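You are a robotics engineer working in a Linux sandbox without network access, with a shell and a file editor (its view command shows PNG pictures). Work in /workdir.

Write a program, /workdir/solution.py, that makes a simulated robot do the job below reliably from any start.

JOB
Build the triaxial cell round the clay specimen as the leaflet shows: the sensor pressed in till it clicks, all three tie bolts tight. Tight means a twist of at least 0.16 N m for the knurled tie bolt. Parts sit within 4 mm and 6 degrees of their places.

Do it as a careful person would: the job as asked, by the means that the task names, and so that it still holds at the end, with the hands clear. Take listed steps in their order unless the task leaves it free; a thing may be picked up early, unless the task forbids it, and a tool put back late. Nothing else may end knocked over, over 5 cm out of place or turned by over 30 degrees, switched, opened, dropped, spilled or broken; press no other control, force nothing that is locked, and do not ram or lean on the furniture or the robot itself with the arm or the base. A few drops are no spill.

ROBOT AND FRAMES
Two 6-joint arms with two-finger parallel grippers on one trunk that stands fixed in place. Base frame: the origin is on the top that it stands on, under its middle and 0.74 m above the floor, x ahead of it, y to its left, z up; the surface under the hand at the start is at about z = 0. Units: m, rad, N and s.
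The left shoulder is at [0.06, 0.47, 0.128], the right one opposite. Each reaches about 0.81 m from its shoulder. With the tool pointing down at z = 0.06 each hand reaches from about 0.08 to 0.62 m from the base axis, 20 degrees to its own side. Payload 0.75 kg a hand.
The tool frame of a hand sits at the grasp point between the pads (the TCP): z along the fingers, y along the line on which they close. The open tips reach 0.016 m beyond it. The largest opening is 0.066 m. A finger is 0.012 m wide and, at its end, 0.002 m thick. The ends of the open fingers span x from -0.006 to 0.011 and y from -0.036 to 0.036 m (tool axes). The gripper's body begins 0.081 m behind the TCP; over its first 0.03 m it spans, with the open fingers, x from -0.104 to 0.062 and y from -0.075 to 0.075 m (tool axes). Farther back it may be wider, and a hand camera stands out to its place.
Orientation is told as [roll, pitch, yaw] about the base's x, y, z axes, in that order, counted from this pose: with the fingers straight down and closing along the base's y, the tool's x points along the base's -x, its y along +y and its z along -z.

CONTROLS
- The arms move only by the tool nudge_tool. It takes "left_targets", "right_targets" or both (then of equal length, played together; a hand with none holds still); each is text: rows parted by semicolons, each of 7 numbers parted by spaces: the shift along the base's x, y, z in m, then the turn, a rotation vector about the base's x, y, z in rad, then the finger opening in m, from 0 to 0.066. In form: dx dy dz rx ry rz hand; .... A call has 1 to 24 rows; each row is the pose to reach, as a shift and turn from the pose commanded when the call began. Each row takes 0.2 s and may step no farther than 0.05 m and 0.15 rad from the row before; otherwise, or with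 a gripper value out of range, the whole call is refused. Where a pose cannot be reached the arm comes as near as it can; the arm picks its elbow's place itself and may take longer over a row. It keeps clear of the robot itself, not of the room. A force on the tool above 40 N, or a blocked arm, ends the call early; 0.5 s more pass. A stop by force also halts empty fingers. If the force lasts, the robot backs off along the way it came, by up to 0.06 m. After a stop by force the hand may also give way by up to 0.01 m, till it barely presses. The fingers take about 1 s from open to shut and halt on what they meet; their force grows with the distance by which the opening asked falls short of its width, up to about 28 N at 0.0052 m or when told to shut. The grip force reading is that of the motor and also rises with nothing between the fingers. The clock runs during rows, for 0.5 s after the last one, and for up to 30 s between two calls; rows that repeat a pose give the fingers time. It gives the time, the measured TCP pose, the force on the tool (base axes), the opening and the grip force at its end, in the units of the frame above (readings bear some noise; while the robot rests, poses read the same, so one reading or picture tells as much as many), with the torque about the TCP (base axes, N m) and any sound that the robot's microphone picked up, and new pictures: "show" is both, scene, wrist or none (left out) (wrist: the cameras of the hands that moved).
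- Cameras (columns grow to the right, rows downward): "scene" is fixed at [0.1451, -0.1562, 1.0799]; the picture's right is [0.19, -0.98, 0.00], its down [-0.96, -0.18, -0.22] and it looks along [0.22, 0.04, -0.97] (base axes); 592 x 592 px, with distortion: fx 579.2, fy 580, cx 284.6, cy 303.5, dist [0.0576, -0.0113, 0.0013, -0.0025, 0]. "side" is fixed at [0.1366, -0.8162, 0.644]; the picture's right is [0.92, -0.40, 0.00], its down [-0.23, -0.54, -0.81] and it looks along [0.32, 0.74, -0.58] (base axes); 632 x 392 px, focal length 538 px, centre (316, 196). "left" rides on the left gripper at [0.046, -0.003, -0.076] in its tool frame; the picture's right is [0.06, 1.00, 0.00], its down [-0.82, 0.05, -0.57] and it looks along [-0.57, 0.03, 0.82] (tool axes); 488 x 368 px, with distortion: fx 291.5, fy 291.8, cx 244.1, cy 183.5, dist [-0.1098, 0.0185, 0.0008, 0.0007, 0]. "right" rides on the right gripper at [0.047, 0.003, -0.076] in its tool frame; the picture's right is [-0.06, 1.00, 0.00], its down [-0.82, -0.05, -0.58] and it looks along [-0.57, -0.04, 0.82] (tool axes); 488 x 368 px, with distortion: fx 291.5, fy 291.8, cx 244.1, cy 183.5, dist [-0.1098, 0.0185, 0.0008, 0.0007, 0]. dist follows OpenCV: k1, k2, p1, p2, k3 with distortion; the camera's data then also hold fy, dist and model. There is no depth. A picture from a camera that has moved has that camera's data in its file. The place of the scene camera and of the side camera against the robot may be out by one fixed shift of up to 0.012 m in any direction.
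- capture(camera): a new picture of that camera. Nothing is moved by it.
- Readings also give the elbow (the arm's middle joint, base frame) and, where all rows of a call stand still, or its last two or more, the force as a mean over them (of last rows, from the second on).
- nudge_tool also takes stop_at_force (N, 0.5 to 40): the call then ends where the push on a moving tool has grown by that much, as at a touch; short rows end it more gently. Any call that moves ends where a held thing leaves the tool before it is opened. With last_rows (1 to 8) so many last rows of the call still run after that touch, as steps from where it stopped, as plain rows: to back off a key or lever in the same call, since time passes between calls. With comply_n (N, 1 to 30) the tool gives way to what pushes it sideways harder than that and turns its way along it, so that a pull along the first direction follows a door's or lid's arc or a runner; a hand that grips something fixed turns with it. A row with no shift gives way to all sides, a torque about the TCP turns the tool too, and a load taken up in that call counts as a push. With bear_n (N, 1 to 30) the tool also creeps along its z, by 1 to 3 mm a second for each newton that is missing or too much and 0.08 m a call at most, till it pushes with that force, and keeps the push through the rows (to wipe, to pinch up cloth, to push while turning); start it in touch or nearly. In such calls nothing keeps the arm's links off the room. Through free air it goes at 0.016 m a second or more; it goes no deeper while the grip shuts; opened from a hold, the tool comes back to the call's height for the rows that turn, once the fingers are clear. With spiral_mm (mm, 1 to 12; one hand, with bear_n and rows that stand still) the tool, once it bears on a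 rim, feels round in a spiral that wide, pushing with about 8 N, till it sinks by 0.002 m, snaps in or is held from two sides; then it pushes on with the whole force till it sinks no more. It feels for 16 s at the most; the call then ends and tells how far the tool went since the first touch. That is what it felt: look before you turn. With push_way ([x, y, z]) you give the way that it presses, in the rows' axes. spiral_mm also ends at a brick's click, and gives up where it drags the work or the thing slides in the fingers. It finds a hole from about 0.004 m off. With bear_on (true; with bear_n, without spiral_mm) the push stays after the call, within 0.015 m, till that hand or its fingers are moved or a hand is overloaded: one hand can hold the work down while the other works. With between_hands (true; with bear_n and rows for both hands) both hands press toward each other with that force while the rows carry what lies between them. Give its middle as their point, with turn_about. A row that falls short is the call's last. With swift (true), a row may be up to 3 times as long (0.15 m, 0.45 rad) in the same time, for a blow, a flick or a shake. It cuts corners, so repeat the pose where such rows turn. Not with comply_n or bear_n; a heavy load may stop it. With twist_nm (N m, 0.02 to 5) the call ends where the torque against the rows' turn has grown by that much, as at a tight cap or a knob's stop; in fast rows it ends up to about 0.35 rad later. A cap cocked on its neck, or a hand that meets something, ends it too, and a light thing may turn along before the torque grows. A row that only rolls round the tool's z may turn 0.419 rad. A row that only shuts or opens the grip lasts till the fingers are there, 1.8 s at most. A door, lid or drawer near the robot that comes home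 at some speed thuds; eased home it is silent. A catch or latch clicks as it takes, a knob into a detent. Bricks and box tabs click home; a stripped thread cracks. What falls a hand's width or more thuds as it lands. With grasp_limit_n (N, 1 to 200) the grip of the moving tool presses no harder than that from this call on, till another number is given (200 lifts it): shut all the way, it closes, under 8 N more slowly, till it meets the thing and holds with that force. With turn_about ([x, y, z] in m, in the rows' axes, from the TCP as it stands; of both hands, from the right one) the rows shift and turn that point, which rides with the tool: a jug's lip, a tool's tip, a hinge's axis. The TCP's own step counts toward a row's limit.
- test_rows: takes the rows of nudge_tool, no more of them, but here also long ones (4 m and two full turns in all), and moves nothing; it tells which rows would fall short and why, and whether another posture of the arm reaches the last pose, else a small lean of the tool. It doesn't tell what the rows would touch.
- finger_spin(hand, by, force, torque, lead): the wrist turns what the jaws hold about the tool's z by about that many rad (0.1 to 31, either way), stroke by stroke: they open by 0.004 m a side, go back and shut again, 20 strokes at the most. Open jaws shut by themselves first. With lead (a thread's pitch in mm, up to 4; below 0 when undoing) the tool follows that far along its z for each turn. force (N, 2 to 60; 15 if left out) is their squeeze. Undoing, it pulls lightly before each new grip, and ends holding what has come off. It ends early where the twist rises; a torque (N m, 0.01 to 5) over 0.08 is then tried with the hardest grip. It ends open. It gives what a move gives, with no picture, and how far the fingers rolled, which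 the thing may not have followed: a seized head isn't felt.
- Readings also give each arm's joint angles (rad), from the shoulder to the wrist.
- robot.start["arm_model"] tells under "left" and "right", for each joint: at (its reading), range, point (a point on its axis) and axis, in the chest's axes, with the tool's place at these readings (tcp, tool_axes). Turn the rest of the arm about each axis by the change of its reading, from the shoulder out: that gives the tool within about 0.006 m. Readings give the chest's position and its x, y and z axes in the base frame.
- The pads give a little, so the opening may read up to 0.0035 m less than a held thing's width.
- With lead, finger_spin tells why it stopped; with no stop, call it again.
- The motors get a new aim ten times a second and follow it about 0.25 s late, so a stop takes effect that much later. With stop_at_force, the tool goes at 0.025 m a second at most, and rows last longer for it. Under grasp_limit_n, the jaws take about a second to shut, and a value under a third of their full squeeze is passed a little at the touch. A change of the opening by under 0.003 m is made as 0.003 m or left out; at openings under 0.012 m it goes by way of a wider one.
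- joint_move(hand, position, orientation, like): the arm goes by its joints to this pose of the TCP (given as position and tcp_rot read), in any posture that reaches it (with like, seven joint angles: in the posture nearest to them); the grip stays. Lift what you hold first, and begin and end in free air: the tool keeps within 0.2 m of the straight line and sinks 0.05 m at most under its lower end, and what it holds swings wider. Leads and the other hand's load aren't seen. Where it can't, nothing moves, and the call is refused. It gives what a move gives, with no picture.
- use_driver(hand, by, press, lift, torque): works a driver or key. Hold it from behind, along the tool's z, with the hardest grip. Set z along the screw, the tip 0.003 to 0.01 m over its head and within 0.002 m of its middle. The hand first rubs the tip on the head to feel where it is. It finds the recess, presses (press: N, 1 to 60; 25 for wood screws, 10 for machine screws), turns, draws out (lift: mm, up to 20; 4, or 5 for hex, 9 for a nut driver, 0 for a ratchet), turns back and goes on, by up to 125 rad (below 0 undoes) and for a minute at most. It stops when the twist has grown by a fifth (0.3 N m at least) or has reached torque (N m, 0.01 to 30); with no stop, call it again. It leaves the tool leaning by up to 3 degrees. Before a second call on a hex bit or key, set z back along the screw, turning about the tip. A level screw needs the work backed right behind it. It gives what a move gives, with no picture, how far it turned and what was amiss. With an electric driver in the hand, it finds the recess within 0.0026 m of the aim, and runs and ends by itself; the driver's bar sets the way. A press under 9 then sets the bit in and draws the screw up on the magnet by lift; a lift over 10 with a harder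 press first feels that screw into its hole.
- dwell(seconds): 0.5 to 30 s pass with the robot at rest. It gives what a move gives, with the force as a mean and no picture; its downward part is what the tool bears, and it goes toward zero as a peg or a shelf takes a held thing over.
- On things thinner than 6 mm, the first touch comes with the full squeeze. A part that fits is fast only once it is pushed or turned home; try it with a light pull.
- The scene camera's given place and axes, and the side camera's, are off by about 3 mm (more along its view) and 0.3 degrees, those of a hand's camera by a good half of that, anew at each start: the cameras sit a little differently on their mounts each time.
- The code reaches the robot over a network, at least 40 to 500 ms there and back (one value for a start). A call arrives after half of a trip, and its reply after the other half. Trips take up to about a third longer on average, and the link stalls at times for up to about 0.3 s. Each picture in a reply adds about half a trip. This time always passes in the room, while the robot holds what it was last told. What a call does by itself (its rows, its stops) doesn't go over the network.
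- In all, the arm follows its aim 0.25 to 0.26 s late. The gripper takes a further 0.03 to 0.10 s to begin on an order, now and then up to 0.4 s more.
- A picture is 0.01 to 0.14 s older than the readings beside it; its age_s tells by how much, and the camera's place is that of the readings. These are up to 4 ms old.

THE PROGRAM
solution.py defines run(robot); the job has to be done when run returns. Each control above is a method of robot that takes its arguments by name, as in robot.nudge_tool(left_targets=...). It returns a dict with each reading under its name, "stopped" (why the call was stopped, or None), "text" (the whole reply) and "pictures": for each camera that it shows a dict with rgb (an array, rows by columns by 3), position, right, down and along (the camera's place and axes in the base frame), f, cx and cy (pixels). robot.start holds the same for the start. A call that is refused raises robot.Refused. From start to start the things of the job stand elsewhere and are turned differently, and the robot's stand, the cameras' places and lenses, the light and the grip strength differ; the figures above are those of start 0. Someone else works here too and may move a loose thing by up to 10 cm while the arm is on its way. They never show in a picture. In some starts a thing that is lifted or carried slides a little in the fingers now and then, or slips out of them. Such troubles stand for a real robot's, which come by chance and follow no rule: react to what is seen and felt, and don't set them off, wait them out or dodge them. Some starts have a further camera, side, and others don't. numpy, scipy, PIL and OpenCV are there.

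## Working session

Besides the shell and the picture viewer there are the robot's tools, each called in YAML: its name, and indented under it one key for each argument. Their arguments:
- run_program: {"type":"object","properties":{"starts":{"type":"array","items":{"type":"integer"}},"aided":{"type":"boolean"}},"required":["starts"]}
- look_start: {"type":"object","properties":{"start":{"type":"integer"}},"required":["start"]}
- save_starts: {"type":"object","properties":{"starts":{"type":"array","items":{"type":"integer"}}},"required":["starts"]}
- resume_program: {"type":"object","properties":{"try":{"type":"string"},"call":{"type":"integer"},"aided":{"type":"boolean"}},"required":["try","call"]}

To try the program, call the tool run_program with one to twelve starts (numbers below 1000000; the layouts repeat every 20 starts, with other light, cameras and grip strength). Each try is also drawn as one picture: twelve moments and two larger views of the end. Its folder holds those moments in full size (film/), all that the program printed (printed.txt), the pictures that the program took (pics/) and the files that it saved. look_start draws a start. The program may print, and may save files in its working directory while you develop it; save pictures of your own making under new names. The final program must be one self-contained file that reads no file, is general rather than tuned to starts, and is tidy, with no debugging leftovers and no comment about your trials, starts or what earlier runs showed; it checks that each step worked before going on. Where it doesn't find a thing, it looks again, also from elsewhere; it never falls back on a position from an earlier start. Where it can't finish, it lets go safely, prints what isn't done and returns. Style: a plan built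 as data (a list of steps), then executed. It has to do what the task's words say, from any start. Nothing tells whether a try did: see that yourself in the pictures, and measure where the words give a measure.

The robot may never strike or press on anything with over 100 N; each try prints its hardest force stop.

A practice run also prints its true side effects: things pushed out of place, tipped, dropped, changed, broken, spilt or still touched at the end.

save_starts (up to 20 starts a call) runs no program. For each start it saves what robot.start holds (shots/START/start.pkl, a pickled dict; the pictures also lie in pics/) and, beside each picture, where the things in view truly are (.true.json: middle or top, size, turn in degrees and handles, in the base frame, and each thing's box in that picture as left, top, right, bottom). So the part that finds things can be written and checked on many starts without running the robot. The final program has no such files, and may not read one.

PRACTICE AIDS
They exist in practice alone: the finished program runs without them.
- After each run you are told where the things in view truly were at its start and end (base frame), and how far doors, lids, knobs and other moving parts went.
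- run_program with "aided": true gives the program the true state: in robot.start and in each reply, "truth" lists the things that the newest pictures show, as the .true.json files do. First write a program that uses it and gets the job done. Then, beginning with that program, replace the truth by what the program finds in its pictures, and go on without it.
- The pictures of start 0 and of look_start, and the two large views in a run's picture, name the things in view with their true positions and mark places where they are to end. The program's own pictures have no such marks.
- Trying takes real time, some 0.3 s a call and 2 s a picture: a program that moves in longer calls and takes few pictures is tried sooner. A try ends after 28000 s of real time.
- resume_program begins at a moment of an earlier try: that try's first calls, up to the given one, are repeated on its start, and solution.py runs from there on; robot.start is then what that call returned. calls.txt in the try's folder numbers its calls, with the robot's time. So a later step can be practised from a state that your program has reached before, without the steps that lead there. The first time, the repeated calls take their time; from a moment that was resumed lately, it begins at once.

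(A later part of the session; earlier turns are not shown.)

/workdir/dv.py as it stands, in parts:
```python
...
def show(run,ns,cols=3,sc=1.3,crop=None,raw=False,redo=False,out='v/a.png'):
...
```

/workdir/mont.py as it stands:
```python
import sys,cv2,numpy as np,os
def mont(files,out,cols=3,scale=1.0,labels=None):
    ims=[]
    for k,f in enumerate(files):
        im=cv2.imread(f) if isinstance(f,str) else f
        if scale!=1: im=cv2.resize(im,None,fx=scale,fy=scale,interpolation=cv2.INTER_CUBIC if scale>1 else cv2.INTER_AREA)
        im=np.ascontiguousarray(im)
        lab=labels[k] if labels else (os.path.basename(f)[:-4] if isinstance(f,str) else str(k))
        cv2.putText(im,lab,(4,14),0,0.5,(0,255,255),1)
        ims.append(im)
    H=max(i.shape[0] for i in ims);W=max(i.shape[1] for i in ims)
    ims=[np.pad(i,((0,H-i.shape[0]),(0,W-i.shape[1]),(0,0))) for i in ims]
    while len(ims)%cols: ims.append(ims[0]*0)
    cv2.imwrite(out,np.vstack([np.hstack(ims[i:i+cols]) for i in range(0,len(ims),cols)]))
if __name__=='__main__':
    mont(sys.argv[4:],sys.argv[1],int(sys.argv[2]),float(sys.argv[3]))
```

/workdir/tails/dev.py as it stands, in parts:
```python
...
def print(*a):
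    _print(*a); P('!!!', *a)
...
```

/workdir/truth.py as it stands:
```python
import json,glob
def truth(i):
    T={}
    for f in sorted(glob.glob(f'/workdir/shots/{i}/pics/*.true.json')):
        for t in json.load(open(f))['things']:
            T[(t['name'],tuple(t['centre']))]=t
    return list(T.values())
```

View /workdir/v/a.png

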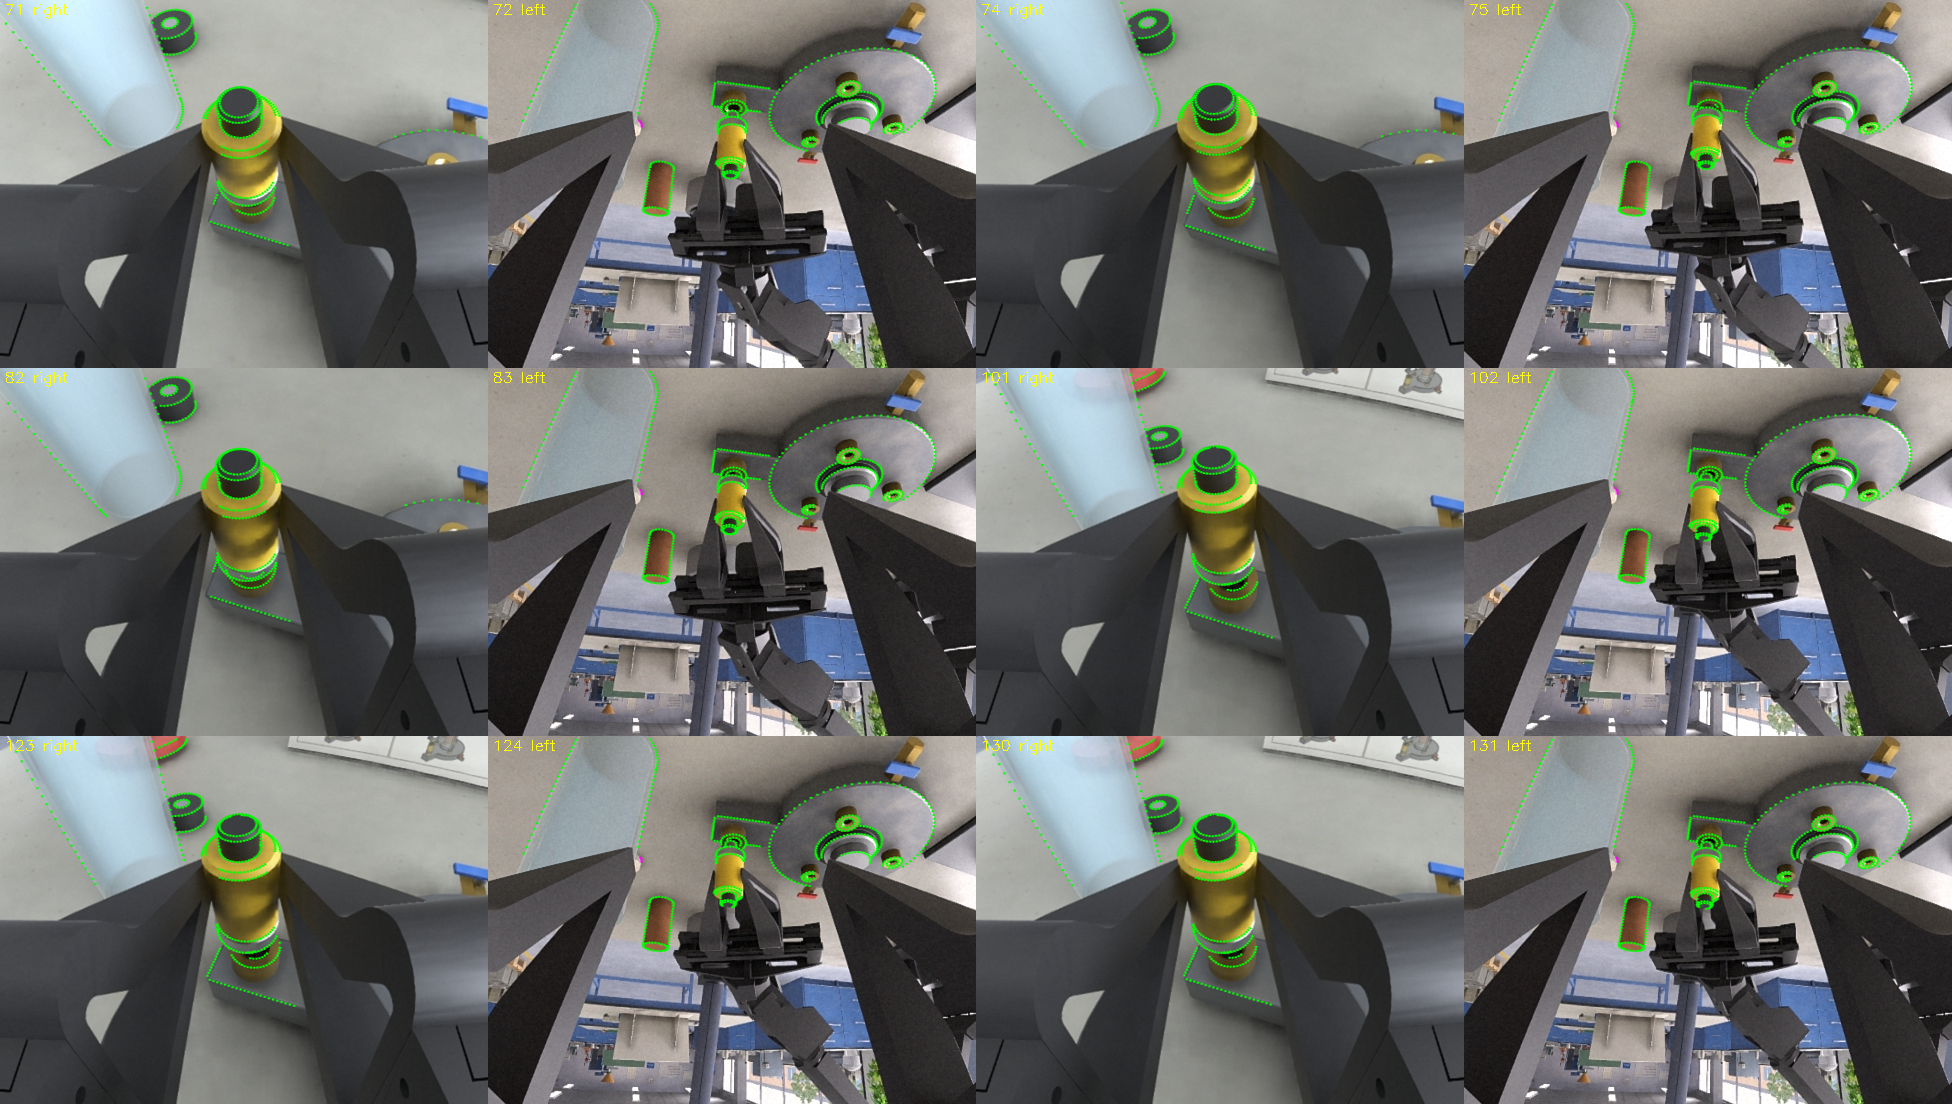

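```bash
cd /workdir; cat > t34.py <<'E'
import re,glob,numpy as np
np.set_printoptions(precision=1,suppress=True,linewidth=200)
from collections import defaultdict
S=defaultdict(list)
for f in sorted(glob.glob('runs/02[5678]_*/dev.txt')+glob.glob('runs/030_*/dev.txt')):
    L=open(f).read().split('\n');cur=None;down=False;prev=None
    for i,l in enumerate(L):
        m=re.match(r'\s+offset (.*?) \[(.*?)\]',l)
        if 'LOWER' in l: cur=[];hov=prev;down=True;S[name].append((f[5:17],cur));continue
        if 'grip' in l or 'STEP' in l or '!!!' in l or 'circle' in l: cur=None
        if m:
            name=m[1].split()[0];v=np.array(m[2].split(),float)
            if cur is not None:
                if v[2]<prev[2]-3 and norm_ok(v) if False else v[2]<prev[2]-3: cur.append((prev,v))
            prev=v
for name,seqs in S.items():
    seqs=[(r,c) for r,c in seqs if c and np.abs(c[0][1][:2]).max()<20]
    n=np.bincount([len(c) for r,c in seqs]);A=[];B=[]
    for r,c in seqs:
        for a,b in zip(c,c[1:]): A+=list(a[1][:2]);B+=list(b[1][:2])
    F=np.array([c[0][1][:2] for r,c in seqs])
    print(name,'attempts',n[1:],'first sd',F.std(0),'slope %.2f'%(np.dot(A,B)/(np.dot(A,A)+1e-9)),'rest sd %.2f'%np.std(B))
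    for r,c in seqs:
        if len(c)>3: print('   ',r,*[x[1] for x in c])
E
python3 t34.py
```

```text
sensor attempts [36 16  3  2  0  0  1] first sd [1. 1.] slope 0.39 rest sd 1.33
    027_start322 [0.8 2.3 9.8] [ 1.5  0.5 10.8] [ 1.1  4.1 10.5] [-0.1  2.1  1.9]
    028_start418 [-0.6  1.2 10.6] [ 0.9  1.  10.9] [-0.8  2.1 10.8] [-0.   0.8  2.4]
    030_start428 [ 2.3  3.4 10.4] [-1.4  0.2  9.8] [ 4.1  3.8 11.8] [-1.2  2.7 13. ] [-1.5  3.  12.7] [-0.3  2.3 12.2] [-0.7  2.1 12.7]
stone attempts [87 20  4  2] first sd [0.7 0.8] slope 0.23 rest sd 0.78
    025_start206 [ 1.5 -0.9 -0.1] [-0.9 -1.2  6.8] [ 0.4 -1.8  1. ] [ 0.6 -1.5  0.7]
    025_start216 [-0.4 -1.5 -0.1] [ 1.5 -1.  -0.3] [-0.   1.4  5.5] [-0.4 -1.1 -0.3]
clay attempts [44 12] first sd [0.8 0.8] slope 0.07 rest sd 0.63
cap attempts [44  6  5  1] first sd [0.7 0.7] slope 0.43 rest sd 0.89
    025_start204 [-1.3  1.2  0.1] [-0.1  2.3  0.2] [-0.4  2.1  0.3] [-1.1  0.8  0.7]
tube attempts [56] first sd [0.4 0.8] slope 0.00 rest sd nan
head attempts [53  4] first sd [0.5 0.9] slope -0.05 rest sd 0.60
bolt attempts [162   6   2   1   2] first sd [0.8 1.1] slope 0.39 rest sd 1.87
    025_start204 [-0.5  1.   3. ] [0.2 1.1 3.5] [-2.6 -3.6 -0.9] [-0.6  0.7  3.1] [0.2 0.8 3.6]
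    025_start204 [0.7 4.1 1.1] [-1.7  0.7  3.5] [-0.4  1.6  3.3] [0.3 1.5 0.2]
    025_start212 [3.8 2.6 6.2] [3.2 0.5 4.2] [ 3.4 -0.6  6.2] [5.9 1.3 7.2] [5.9 1.2 5. ]
ram attempts [51  1] first sd [0.4 0.5] slope -1.09 rest sd 0.10
numpy/_core/_methods.py:222: RuntimeWarning: Degrees of freedom <= 0 for slice
  ret = _var(a, axis=axis, dtype=dtype, out=out, ddof=ddof,
numpy/_core/_methods.py:180: RuntimeWarning: invalid value encountered in divide
  arrmean = um.true_divide(arrmean, div, out=arrmean,
numpy/_core/_methods.py:214: RuntimeWarning: invalid value encountered in scalar divide
  ret = ret.dtype.type(ret / rcount)
```

```bash
cd /workdir; awk '/STEP 3 /,/STEP 6 /' runs/030_start424/dev.txt | cut -c1-150; ls runs/030_start424; grep END runs/030_start424/dev.txt
```

```text
STEP 3 stack stone 2 call 182 cpu 50 mem 296
  183 look scene ok: be hd cy s2 te b3  
TAKE stone 2 right cost 1.6 o57 [14.8 15. ]
  185 move r 21 rows t=389 miss [ 0.5 -0.5  1.2] 
  186 look right ok: s2  
  187 move r 6 rows t=392 miss [2.  0.8 0.7] 
  188 look right ok: s2  
  189 move r 1 rows t=394 miss [ 0.4 -0.5 -0.9] 
  190 move r 2 rows t=396 miss [ 1.2 -1.   0.8] tz -0.04 
  191 look right ok: s2  
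  192 grip r 0 -> 33.4 32.9 
  193 move r 5 rows t=401 miss [ 0.7  0.2 -0.4] tz 0.07 
  194 look right ok: s2  
     offset stone 2 [126.9  55.8 -70.5] lean 0.9 
     in hand vs plan [ -0.4  -0.6  -0.1 -16.5   5.8   6.9]
  196 move l 20 rows t=408 miss [ 0.9 -0.4 -1.1] 
  198 move r 22 rows t=415 miss [ 0.3 -1.1 -1. ] 
  199 look right ok: be cy s2  
  200 look left ok: be cy sr s2 rm  
     offset stone 2 [-0.1 -1.3 29.6] lean 0.4 
  201 move r 2 rows t=418 miss [-0.4 -1.2  0.1] 
  202 look right ok: be cy s2  
  203 look left ok: be cy sr s2 rm  
     offset stone 2 [ 0.1 -1.3 18.1] lean 0.3 
  204 move r 2 rows t=422 miss [ 0.2 -1.2  0.8] 
  205 move r 1 rows t=423 miss [-0.4 -1.1  0.5] 
  206 move r 1 rows t=425 miss [-0.2  0.4  0.7] 
  207 look right ok: be cy s2  
  208 look left ok: be cy sr s2 rm  
     offset stone 2 [-0.1  1.3  8.7] lean 0.1 
     LOWER
  209 move r 2 rows t=428 miss [0.7 0.2 0.7] tz 0.03 
  210 look right ok: be cy s2  
  211 look left ok: be cy sr s2 rm  
     offset stone 2 [0.7 0.2 1.2] lean 0.3 
  212 grip r 49 -> 49.3 0.1 
  213 move r 7 rows t=433 miss [ 1.7  2.5 -0.5] 
  214 look right ok: be cy s2 te rm  
  215 look left ok: be cy sr s2 rm b1 b2  
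     offset stone 2 [0.9 0.3 0.1] lean 0.3 
STEP 4 stack cap call 216 cpu 54 mem 296
  217 look scene ok: be hd sr cp te rm b1 b2 b3  
TAKE cap right cost 2.0 o57 [156.1 -22.5]
  219 move r 24 rows t=450 miss [0.7 1.3 1.9] 
  220 look right ok: cp te  
  221 move r 6 rows t=453 miss [-0.8 -0.5  1.2] 
  222 look right ok: cp te  
  223 move r 1 rows t=456 miss [-0.2 -1.   0.5] 
  224 move r 3 rows t=458 miss [0.3 0.  0.9] tz 0.06 
  225 look right ok: cp te  
  226 grip r 0 -> 33.2 33.1 
  227 move r 5 rows t=462 miss [-0.1  2.  -0.3] tz -0.06 
  228 look right ok: cp te  
     offset cap [-142.8  174.4  -77.3] lean 0.5 
     in hand vs plan [ 0.  -0.1 -0.1 -1.3 -2.3 -3.4]
  229 move l 2 rows t=465 miss [ 0.6  0.8 -0.1] 
  230 move r 17 rows t=471 miss [-0.3 -0.1 -1.1] 
  231 look right ok: be sr cp te  
  232 look left ok: be cy sr s2 cp rm  
     offset cap [-0.6 -0.3 28.7] lean 0.7 
  233 move r 2 rows t=474 miss [ 0.4  0.1 -0.9] 
  234 look right ok: be sr cp te  
  235 look left ok: be cy sr rm  
     offset cap [-0.2  0.5 17.2] lean 0.3 
  236 move r 2 rows t=477 miss [0.4 0.9 0.4] 
  237 look right ok: be sr cp te  
  238 look left ok: be cy sr cp rm  
     offset cap [-0.2  1.1  7.8] lean 0.1 
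     LOWER
  239 move r 2 rows t=480 miss [-0.   0.3  0.8] tz -0.02 
  240 look right ok: be sr cp te  
  241 look left ok: be cy sr rm  
     offset cap [0.1 0.3 1.5] lean 0.2 
  242 grip r 49 -> 49.2 0.0 
  243 move r 8 rows t=486 miss [-0.2  1.2 -1.2] 
  244 look right ok: be sr cp te  
  245 look left ok: be cy sr cp rm b1 b2  
     offset cap [-0.   0.3  0.7] lean 0.6 
STEP 5 fit tube call 246 cpu 62 mem 296
  247 look scene ok: be hd te rm b1 b2 b3  
TAKE tube right cost 1.0 o66 [ 2.8 22.6]
  249 move l 23 rows t=498 miss [-0.7  0.1  1.2] 
  251 move r 14 rows t=505 miss [-1.1  0.4  1.5] 
  252 look right ok: hd te  
  253 move r 4 rows t=508 miss [-0.3 -0.4 -0.2] 
  254 look right ok: hd te  
  255 move r 4 rows t=511 miss [ 0.3 -1.  -0. ] tz -0.04 
  256 look right ok: te  
  257 grip r 0 -> 57.8 33.0 
  258 move r 6 rows t=516 miss [-0.3 -0.9 -1.4] tz -0.01 
  259 look right ok: hd te  
     offset tube [-66.2 183.6  25. ] lean 0.1 
     in hand vs plan [ 0.8  1.  -0.1  2.6 -2.6  0.5]
  261 move l 27 rows t=525 miss [-1.   1.3  0.8] 
  262 move r 17 rows t=530 miss [-0.2  1.2 -2.2] 
  263 look right ok: hd te rm  
  264 look left ok: be cy sr te rm b1  
     offset tube [ -0.2   1.4 143.5] lean 0.3 
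  265 move r 2 rows t=533 miss [ 0.7  0.1 -0.7] 
  266 look right ok: hd te rm  
  267 look left ok: be cy sr te rm b1  
     offset tube [  0.4  -0.3 132.9] lean 0.5 
  268 move r 11 rows t=538 miss [ 0.4 -0.7  0.9] 
  269 look right ok: te rm  
  270 look left ok: be sr te rm b1  
     offset tube [ 0.5 -0.4 61.1] lean 0.1 
  271 move r 7 rows t=542 miss [-0.5 -0.5  0.6] 
  272 look right ok: be te rm  
  273 look left ok: be sr te rm b1  
     offset tube [-1.1 -0.7 14. ] lean 0.3 
     LOWER
  274 move r 4 rows t=546 miss [ 0.5 -0.4  2.4] tz 0.00 
  275 look right ok: be te rm  
  276 look left ok: be sr te rm b1  
     offset tube [ 0.4 -0.6  0.8] lean 0.1 
  277 grip r 66 -> 66.0 0.0 
  278 move r 8 rows t=551 miss [0.9 0.8 0.8] 
  279 look right ok: be hd te rm  
  280 look left ok: be sr te rm b1  
     offset tube [ 0.2 -0.9  0.1] lean 0.3 
STEP 6 fit head call 281 cpu 67 mem 296
calls.txt
dev.txt
film
film.png
log.pkl
looks.pkl
pics
printed.txt
solution.py
state_120.pkl
state_182.pkl
state_216.pkl
state_246.pkl
state_281.pkl
state_310.pkl
state_354.pkl
state_400.pkl
state_442.pkl
state_443.pkl
state_444.pkl
state_445.pkl
state_46.pkl
state_530.pkl
state_81.pkl
END {'bolt 1': array([ 0.2, 46.3, 30.4]), 'bolt 2': array([-40.4, -22.9,  30.9]), 'bolt 3': array([ 39.6, -23.2,  30.2]), 'head': array([ -0.1,  -0.1, 150.7]), 'sensor': array([  -0.4, -110.8,   54.1]), 'stone 1': array([ 0.6, -0.8, 42.1]), 'stone 2': array([ -0.3,   0.7, 120.2]), 'cap': array([ -0.2,  -0.1, 128.7]), 'tube': array([ 0.6, -0.1, 24.7]), 'clay': array([-0.1, -0.5, 50.4]), 'ram': array([ -0.4,   0.2, 144.5])}
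```

```bash
cd /workdir; python3 -c "
from dv import *
show('030_start424',[237,238,240,241,244,245,263,264,266,267,269,270,272,273,279,280],cols=4,sc=2.2,crop=('cap',5,170))
"
```

```text
(no output)
```

View /workdir/v/a.png

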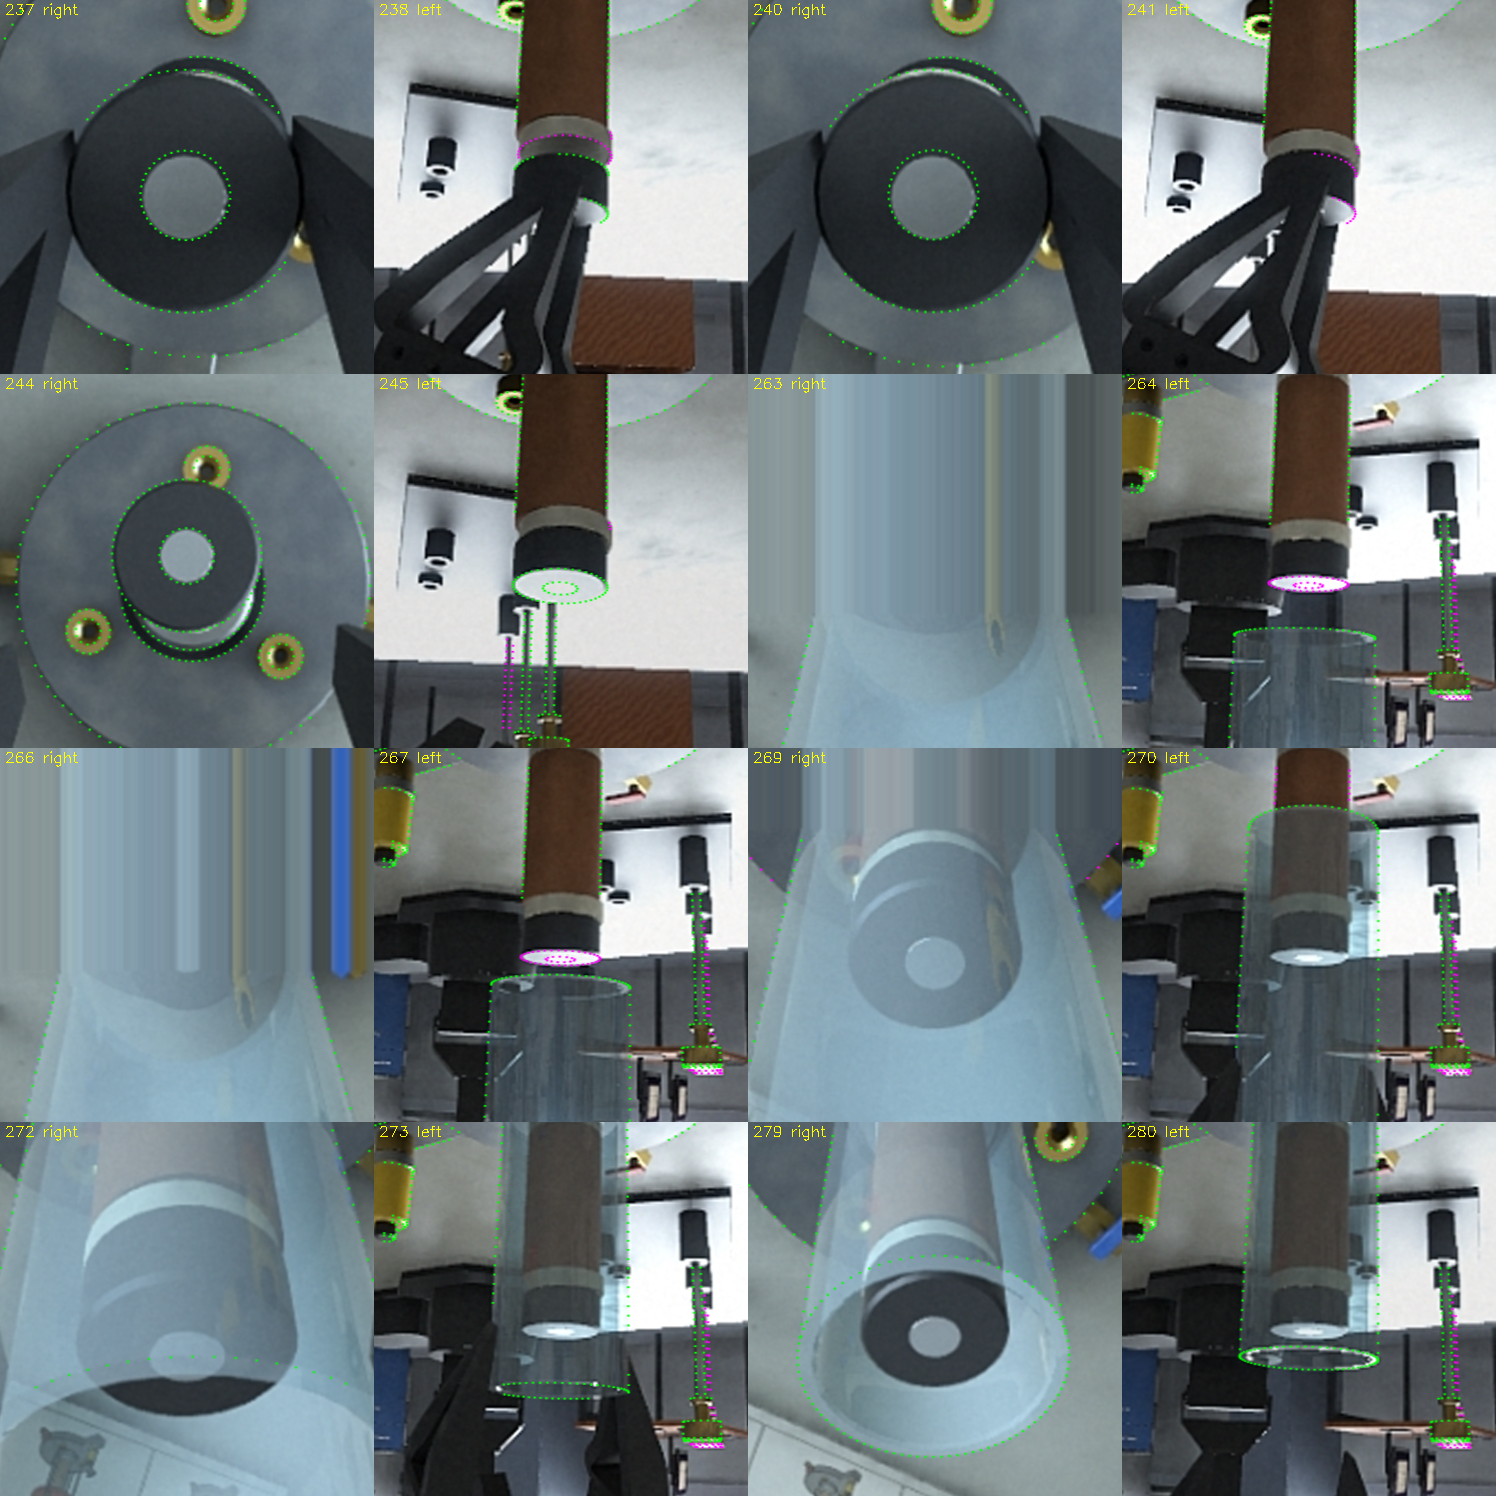

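```bash
cd /workdir; sed -n '590,$p' runs/030_start424/dev.txt | cut -c1-150; awk '/STEP 6 /,/STEP 7 /' runs/030_start424/dev.txt | cut -c1-150 | tail -22
```

```text
  497 look right ok: rm  
  498 move r 3 rows t=959 miss [0.7 0.7 1.5] tz -0.09 
  499 look right ok: rm  
  500 grip r 0 -> 18.4 33.4 
  501 move r 6 rows t=964 miss [1.5 0.5 1.8] tz 0.11 
  502 look right ok: rm  
     offset ram [ 132.6 -263.2  -86.6] lean 86.1 
     in hand vs plan [-2.2 -0.6 -0.8 -7.  16.5 -3.2]
  504 move l 24 rows t=972 miss [1.  0.4 1.5] 
  506 move r 30 rows t=982 miss [-1.8  0.1  1.9] 
  507 look right ok: rm  
  508 look left ok: be hd rm b1 b2 b3  BAD tube
     offset ram [-1.6  1.  74.7] lean 0.4 
  509 move r 3 rows t=985 miss [0.9 0.8 0.5] 
  510 look right ok: rm  
  511 look left ok: be hd te rm b1 b2 b3  
     offset ram [ 1.   1.3 60.9] lean 0.2 
  512 move r 2 rows t=988 miss [-0.5  0.5 -0.9] 
  513 move r 1 rows t=989 miss [ 0.5 -0.2 -0.5] 
  514 look right ok: rm  
  515 look left ok: be hd te rm b1 b2 b3  
     offset ram [ 0.4 -0.1 48.8] lean 0.1 
     LOWER
  516 move r 3 rows t=993 miss [ 0.8 -0.6  4.7] tz 0.22 
  517 move r 4 rows t=995 miss [ 0.  -0.4  0.3] tz -0.29 
  518 move r 3 rows t=997 miss [1.3 0.3 0. ] tz 0.23 
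  519 move r 2 rows t=999 miss [1.3 0.4 1.2] tz 0.13 
  520 look right ok: hd b1 b2 b3  
  521 look left ok: be hd te b1 b2 b3  
     offset ram [ 0.9  1.  -0.5] lean 0.2 UNSEEN
  522 grip r 34 -> 34.4 0.1 
  523 move r 8 rows t=1006 miss [ 0.6 -0.   0.4] 
  524 look right ok: hd rm b1 b2 b3  
  525 look left ok: be hd te rm b1 b2 b3  
     offset ram [ 0.3  0.2 -0.2] lean 0.4 
  527 move l 31 rows t=1015 miss [-0.3  0.3 -2.3] 
  529 move r 27 rows t=1025 miss [ 3.   0.5 -0.9] 
END {'bolt 1': array([ 0.2, 46.3, 30.4]), 'bolt 2': array([-40.4, -22.9,  30.9]), 'bolt 3': array([ 39.6, -23.2,  30.2]), 'head': array([ -0.1,  -0.1,
  295 look left ok: hd  
  296 look right ok: be hd te rm  
     offset head [-0.1 -0.9 38.4] lean 0.8 
  297 move l 3 rows t=588 miss [ 0.2 -0.3  1. ] 
  298 look left ok: hd  
  299 look right ok: be hd te rm  
     offset head [ 0.2 -0.4 23.3] lean 0.2 
  300 move l 2 rows t=591 miss [-0.6 -0.5 -1.4] 
  301 look left ok: hd  
  302 look right ok: be hd te rm  
     offset head [-0.9 -0.8 12. ] lean 0.2 
     LOWER
  303 move l 3 rows t=594 miss [ 0.  -1.5  1.9] tz -0.01 
  304 look left ok: hd  
  305 look right ok: be hd te rm  
     offset head [-0.  -1.7  0.8] lean 0.5 
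  306 grip l 42 -> 41.7 0.0 
  307 move l 8 rows t=600 miss [ 0.6 -0.2 -0.5] 
  308 look left ok: hd b1  
  309 look right ok: be hd te rm  
     offset head [ 0.2 -1.5  0.5] lean 0.1 
STEP 7 start bolt 1 call 310 cpu 72 mem 296
```

```bash
cd /workdir; python3 -c "
from dv import *
show('030_start424',[302,305,309,515,521,525],cols=3,sc=4,crop=('cap',0,110),raw=True)
"; grep -o "cap': array([^)]*)" runs/0{26,27,28,30}*/dev.txt | head -3
```

```text
runs/026_start300/dev.txt:cap': array([  0.6,  -0.4, 128.4])
runs/026_start301/dev.txt:cap': array([ -0.1,   0. , 128.1])
runs/026_start302/dev.txt:cap': array([ -0.1,  -0.3, 128.3])
```

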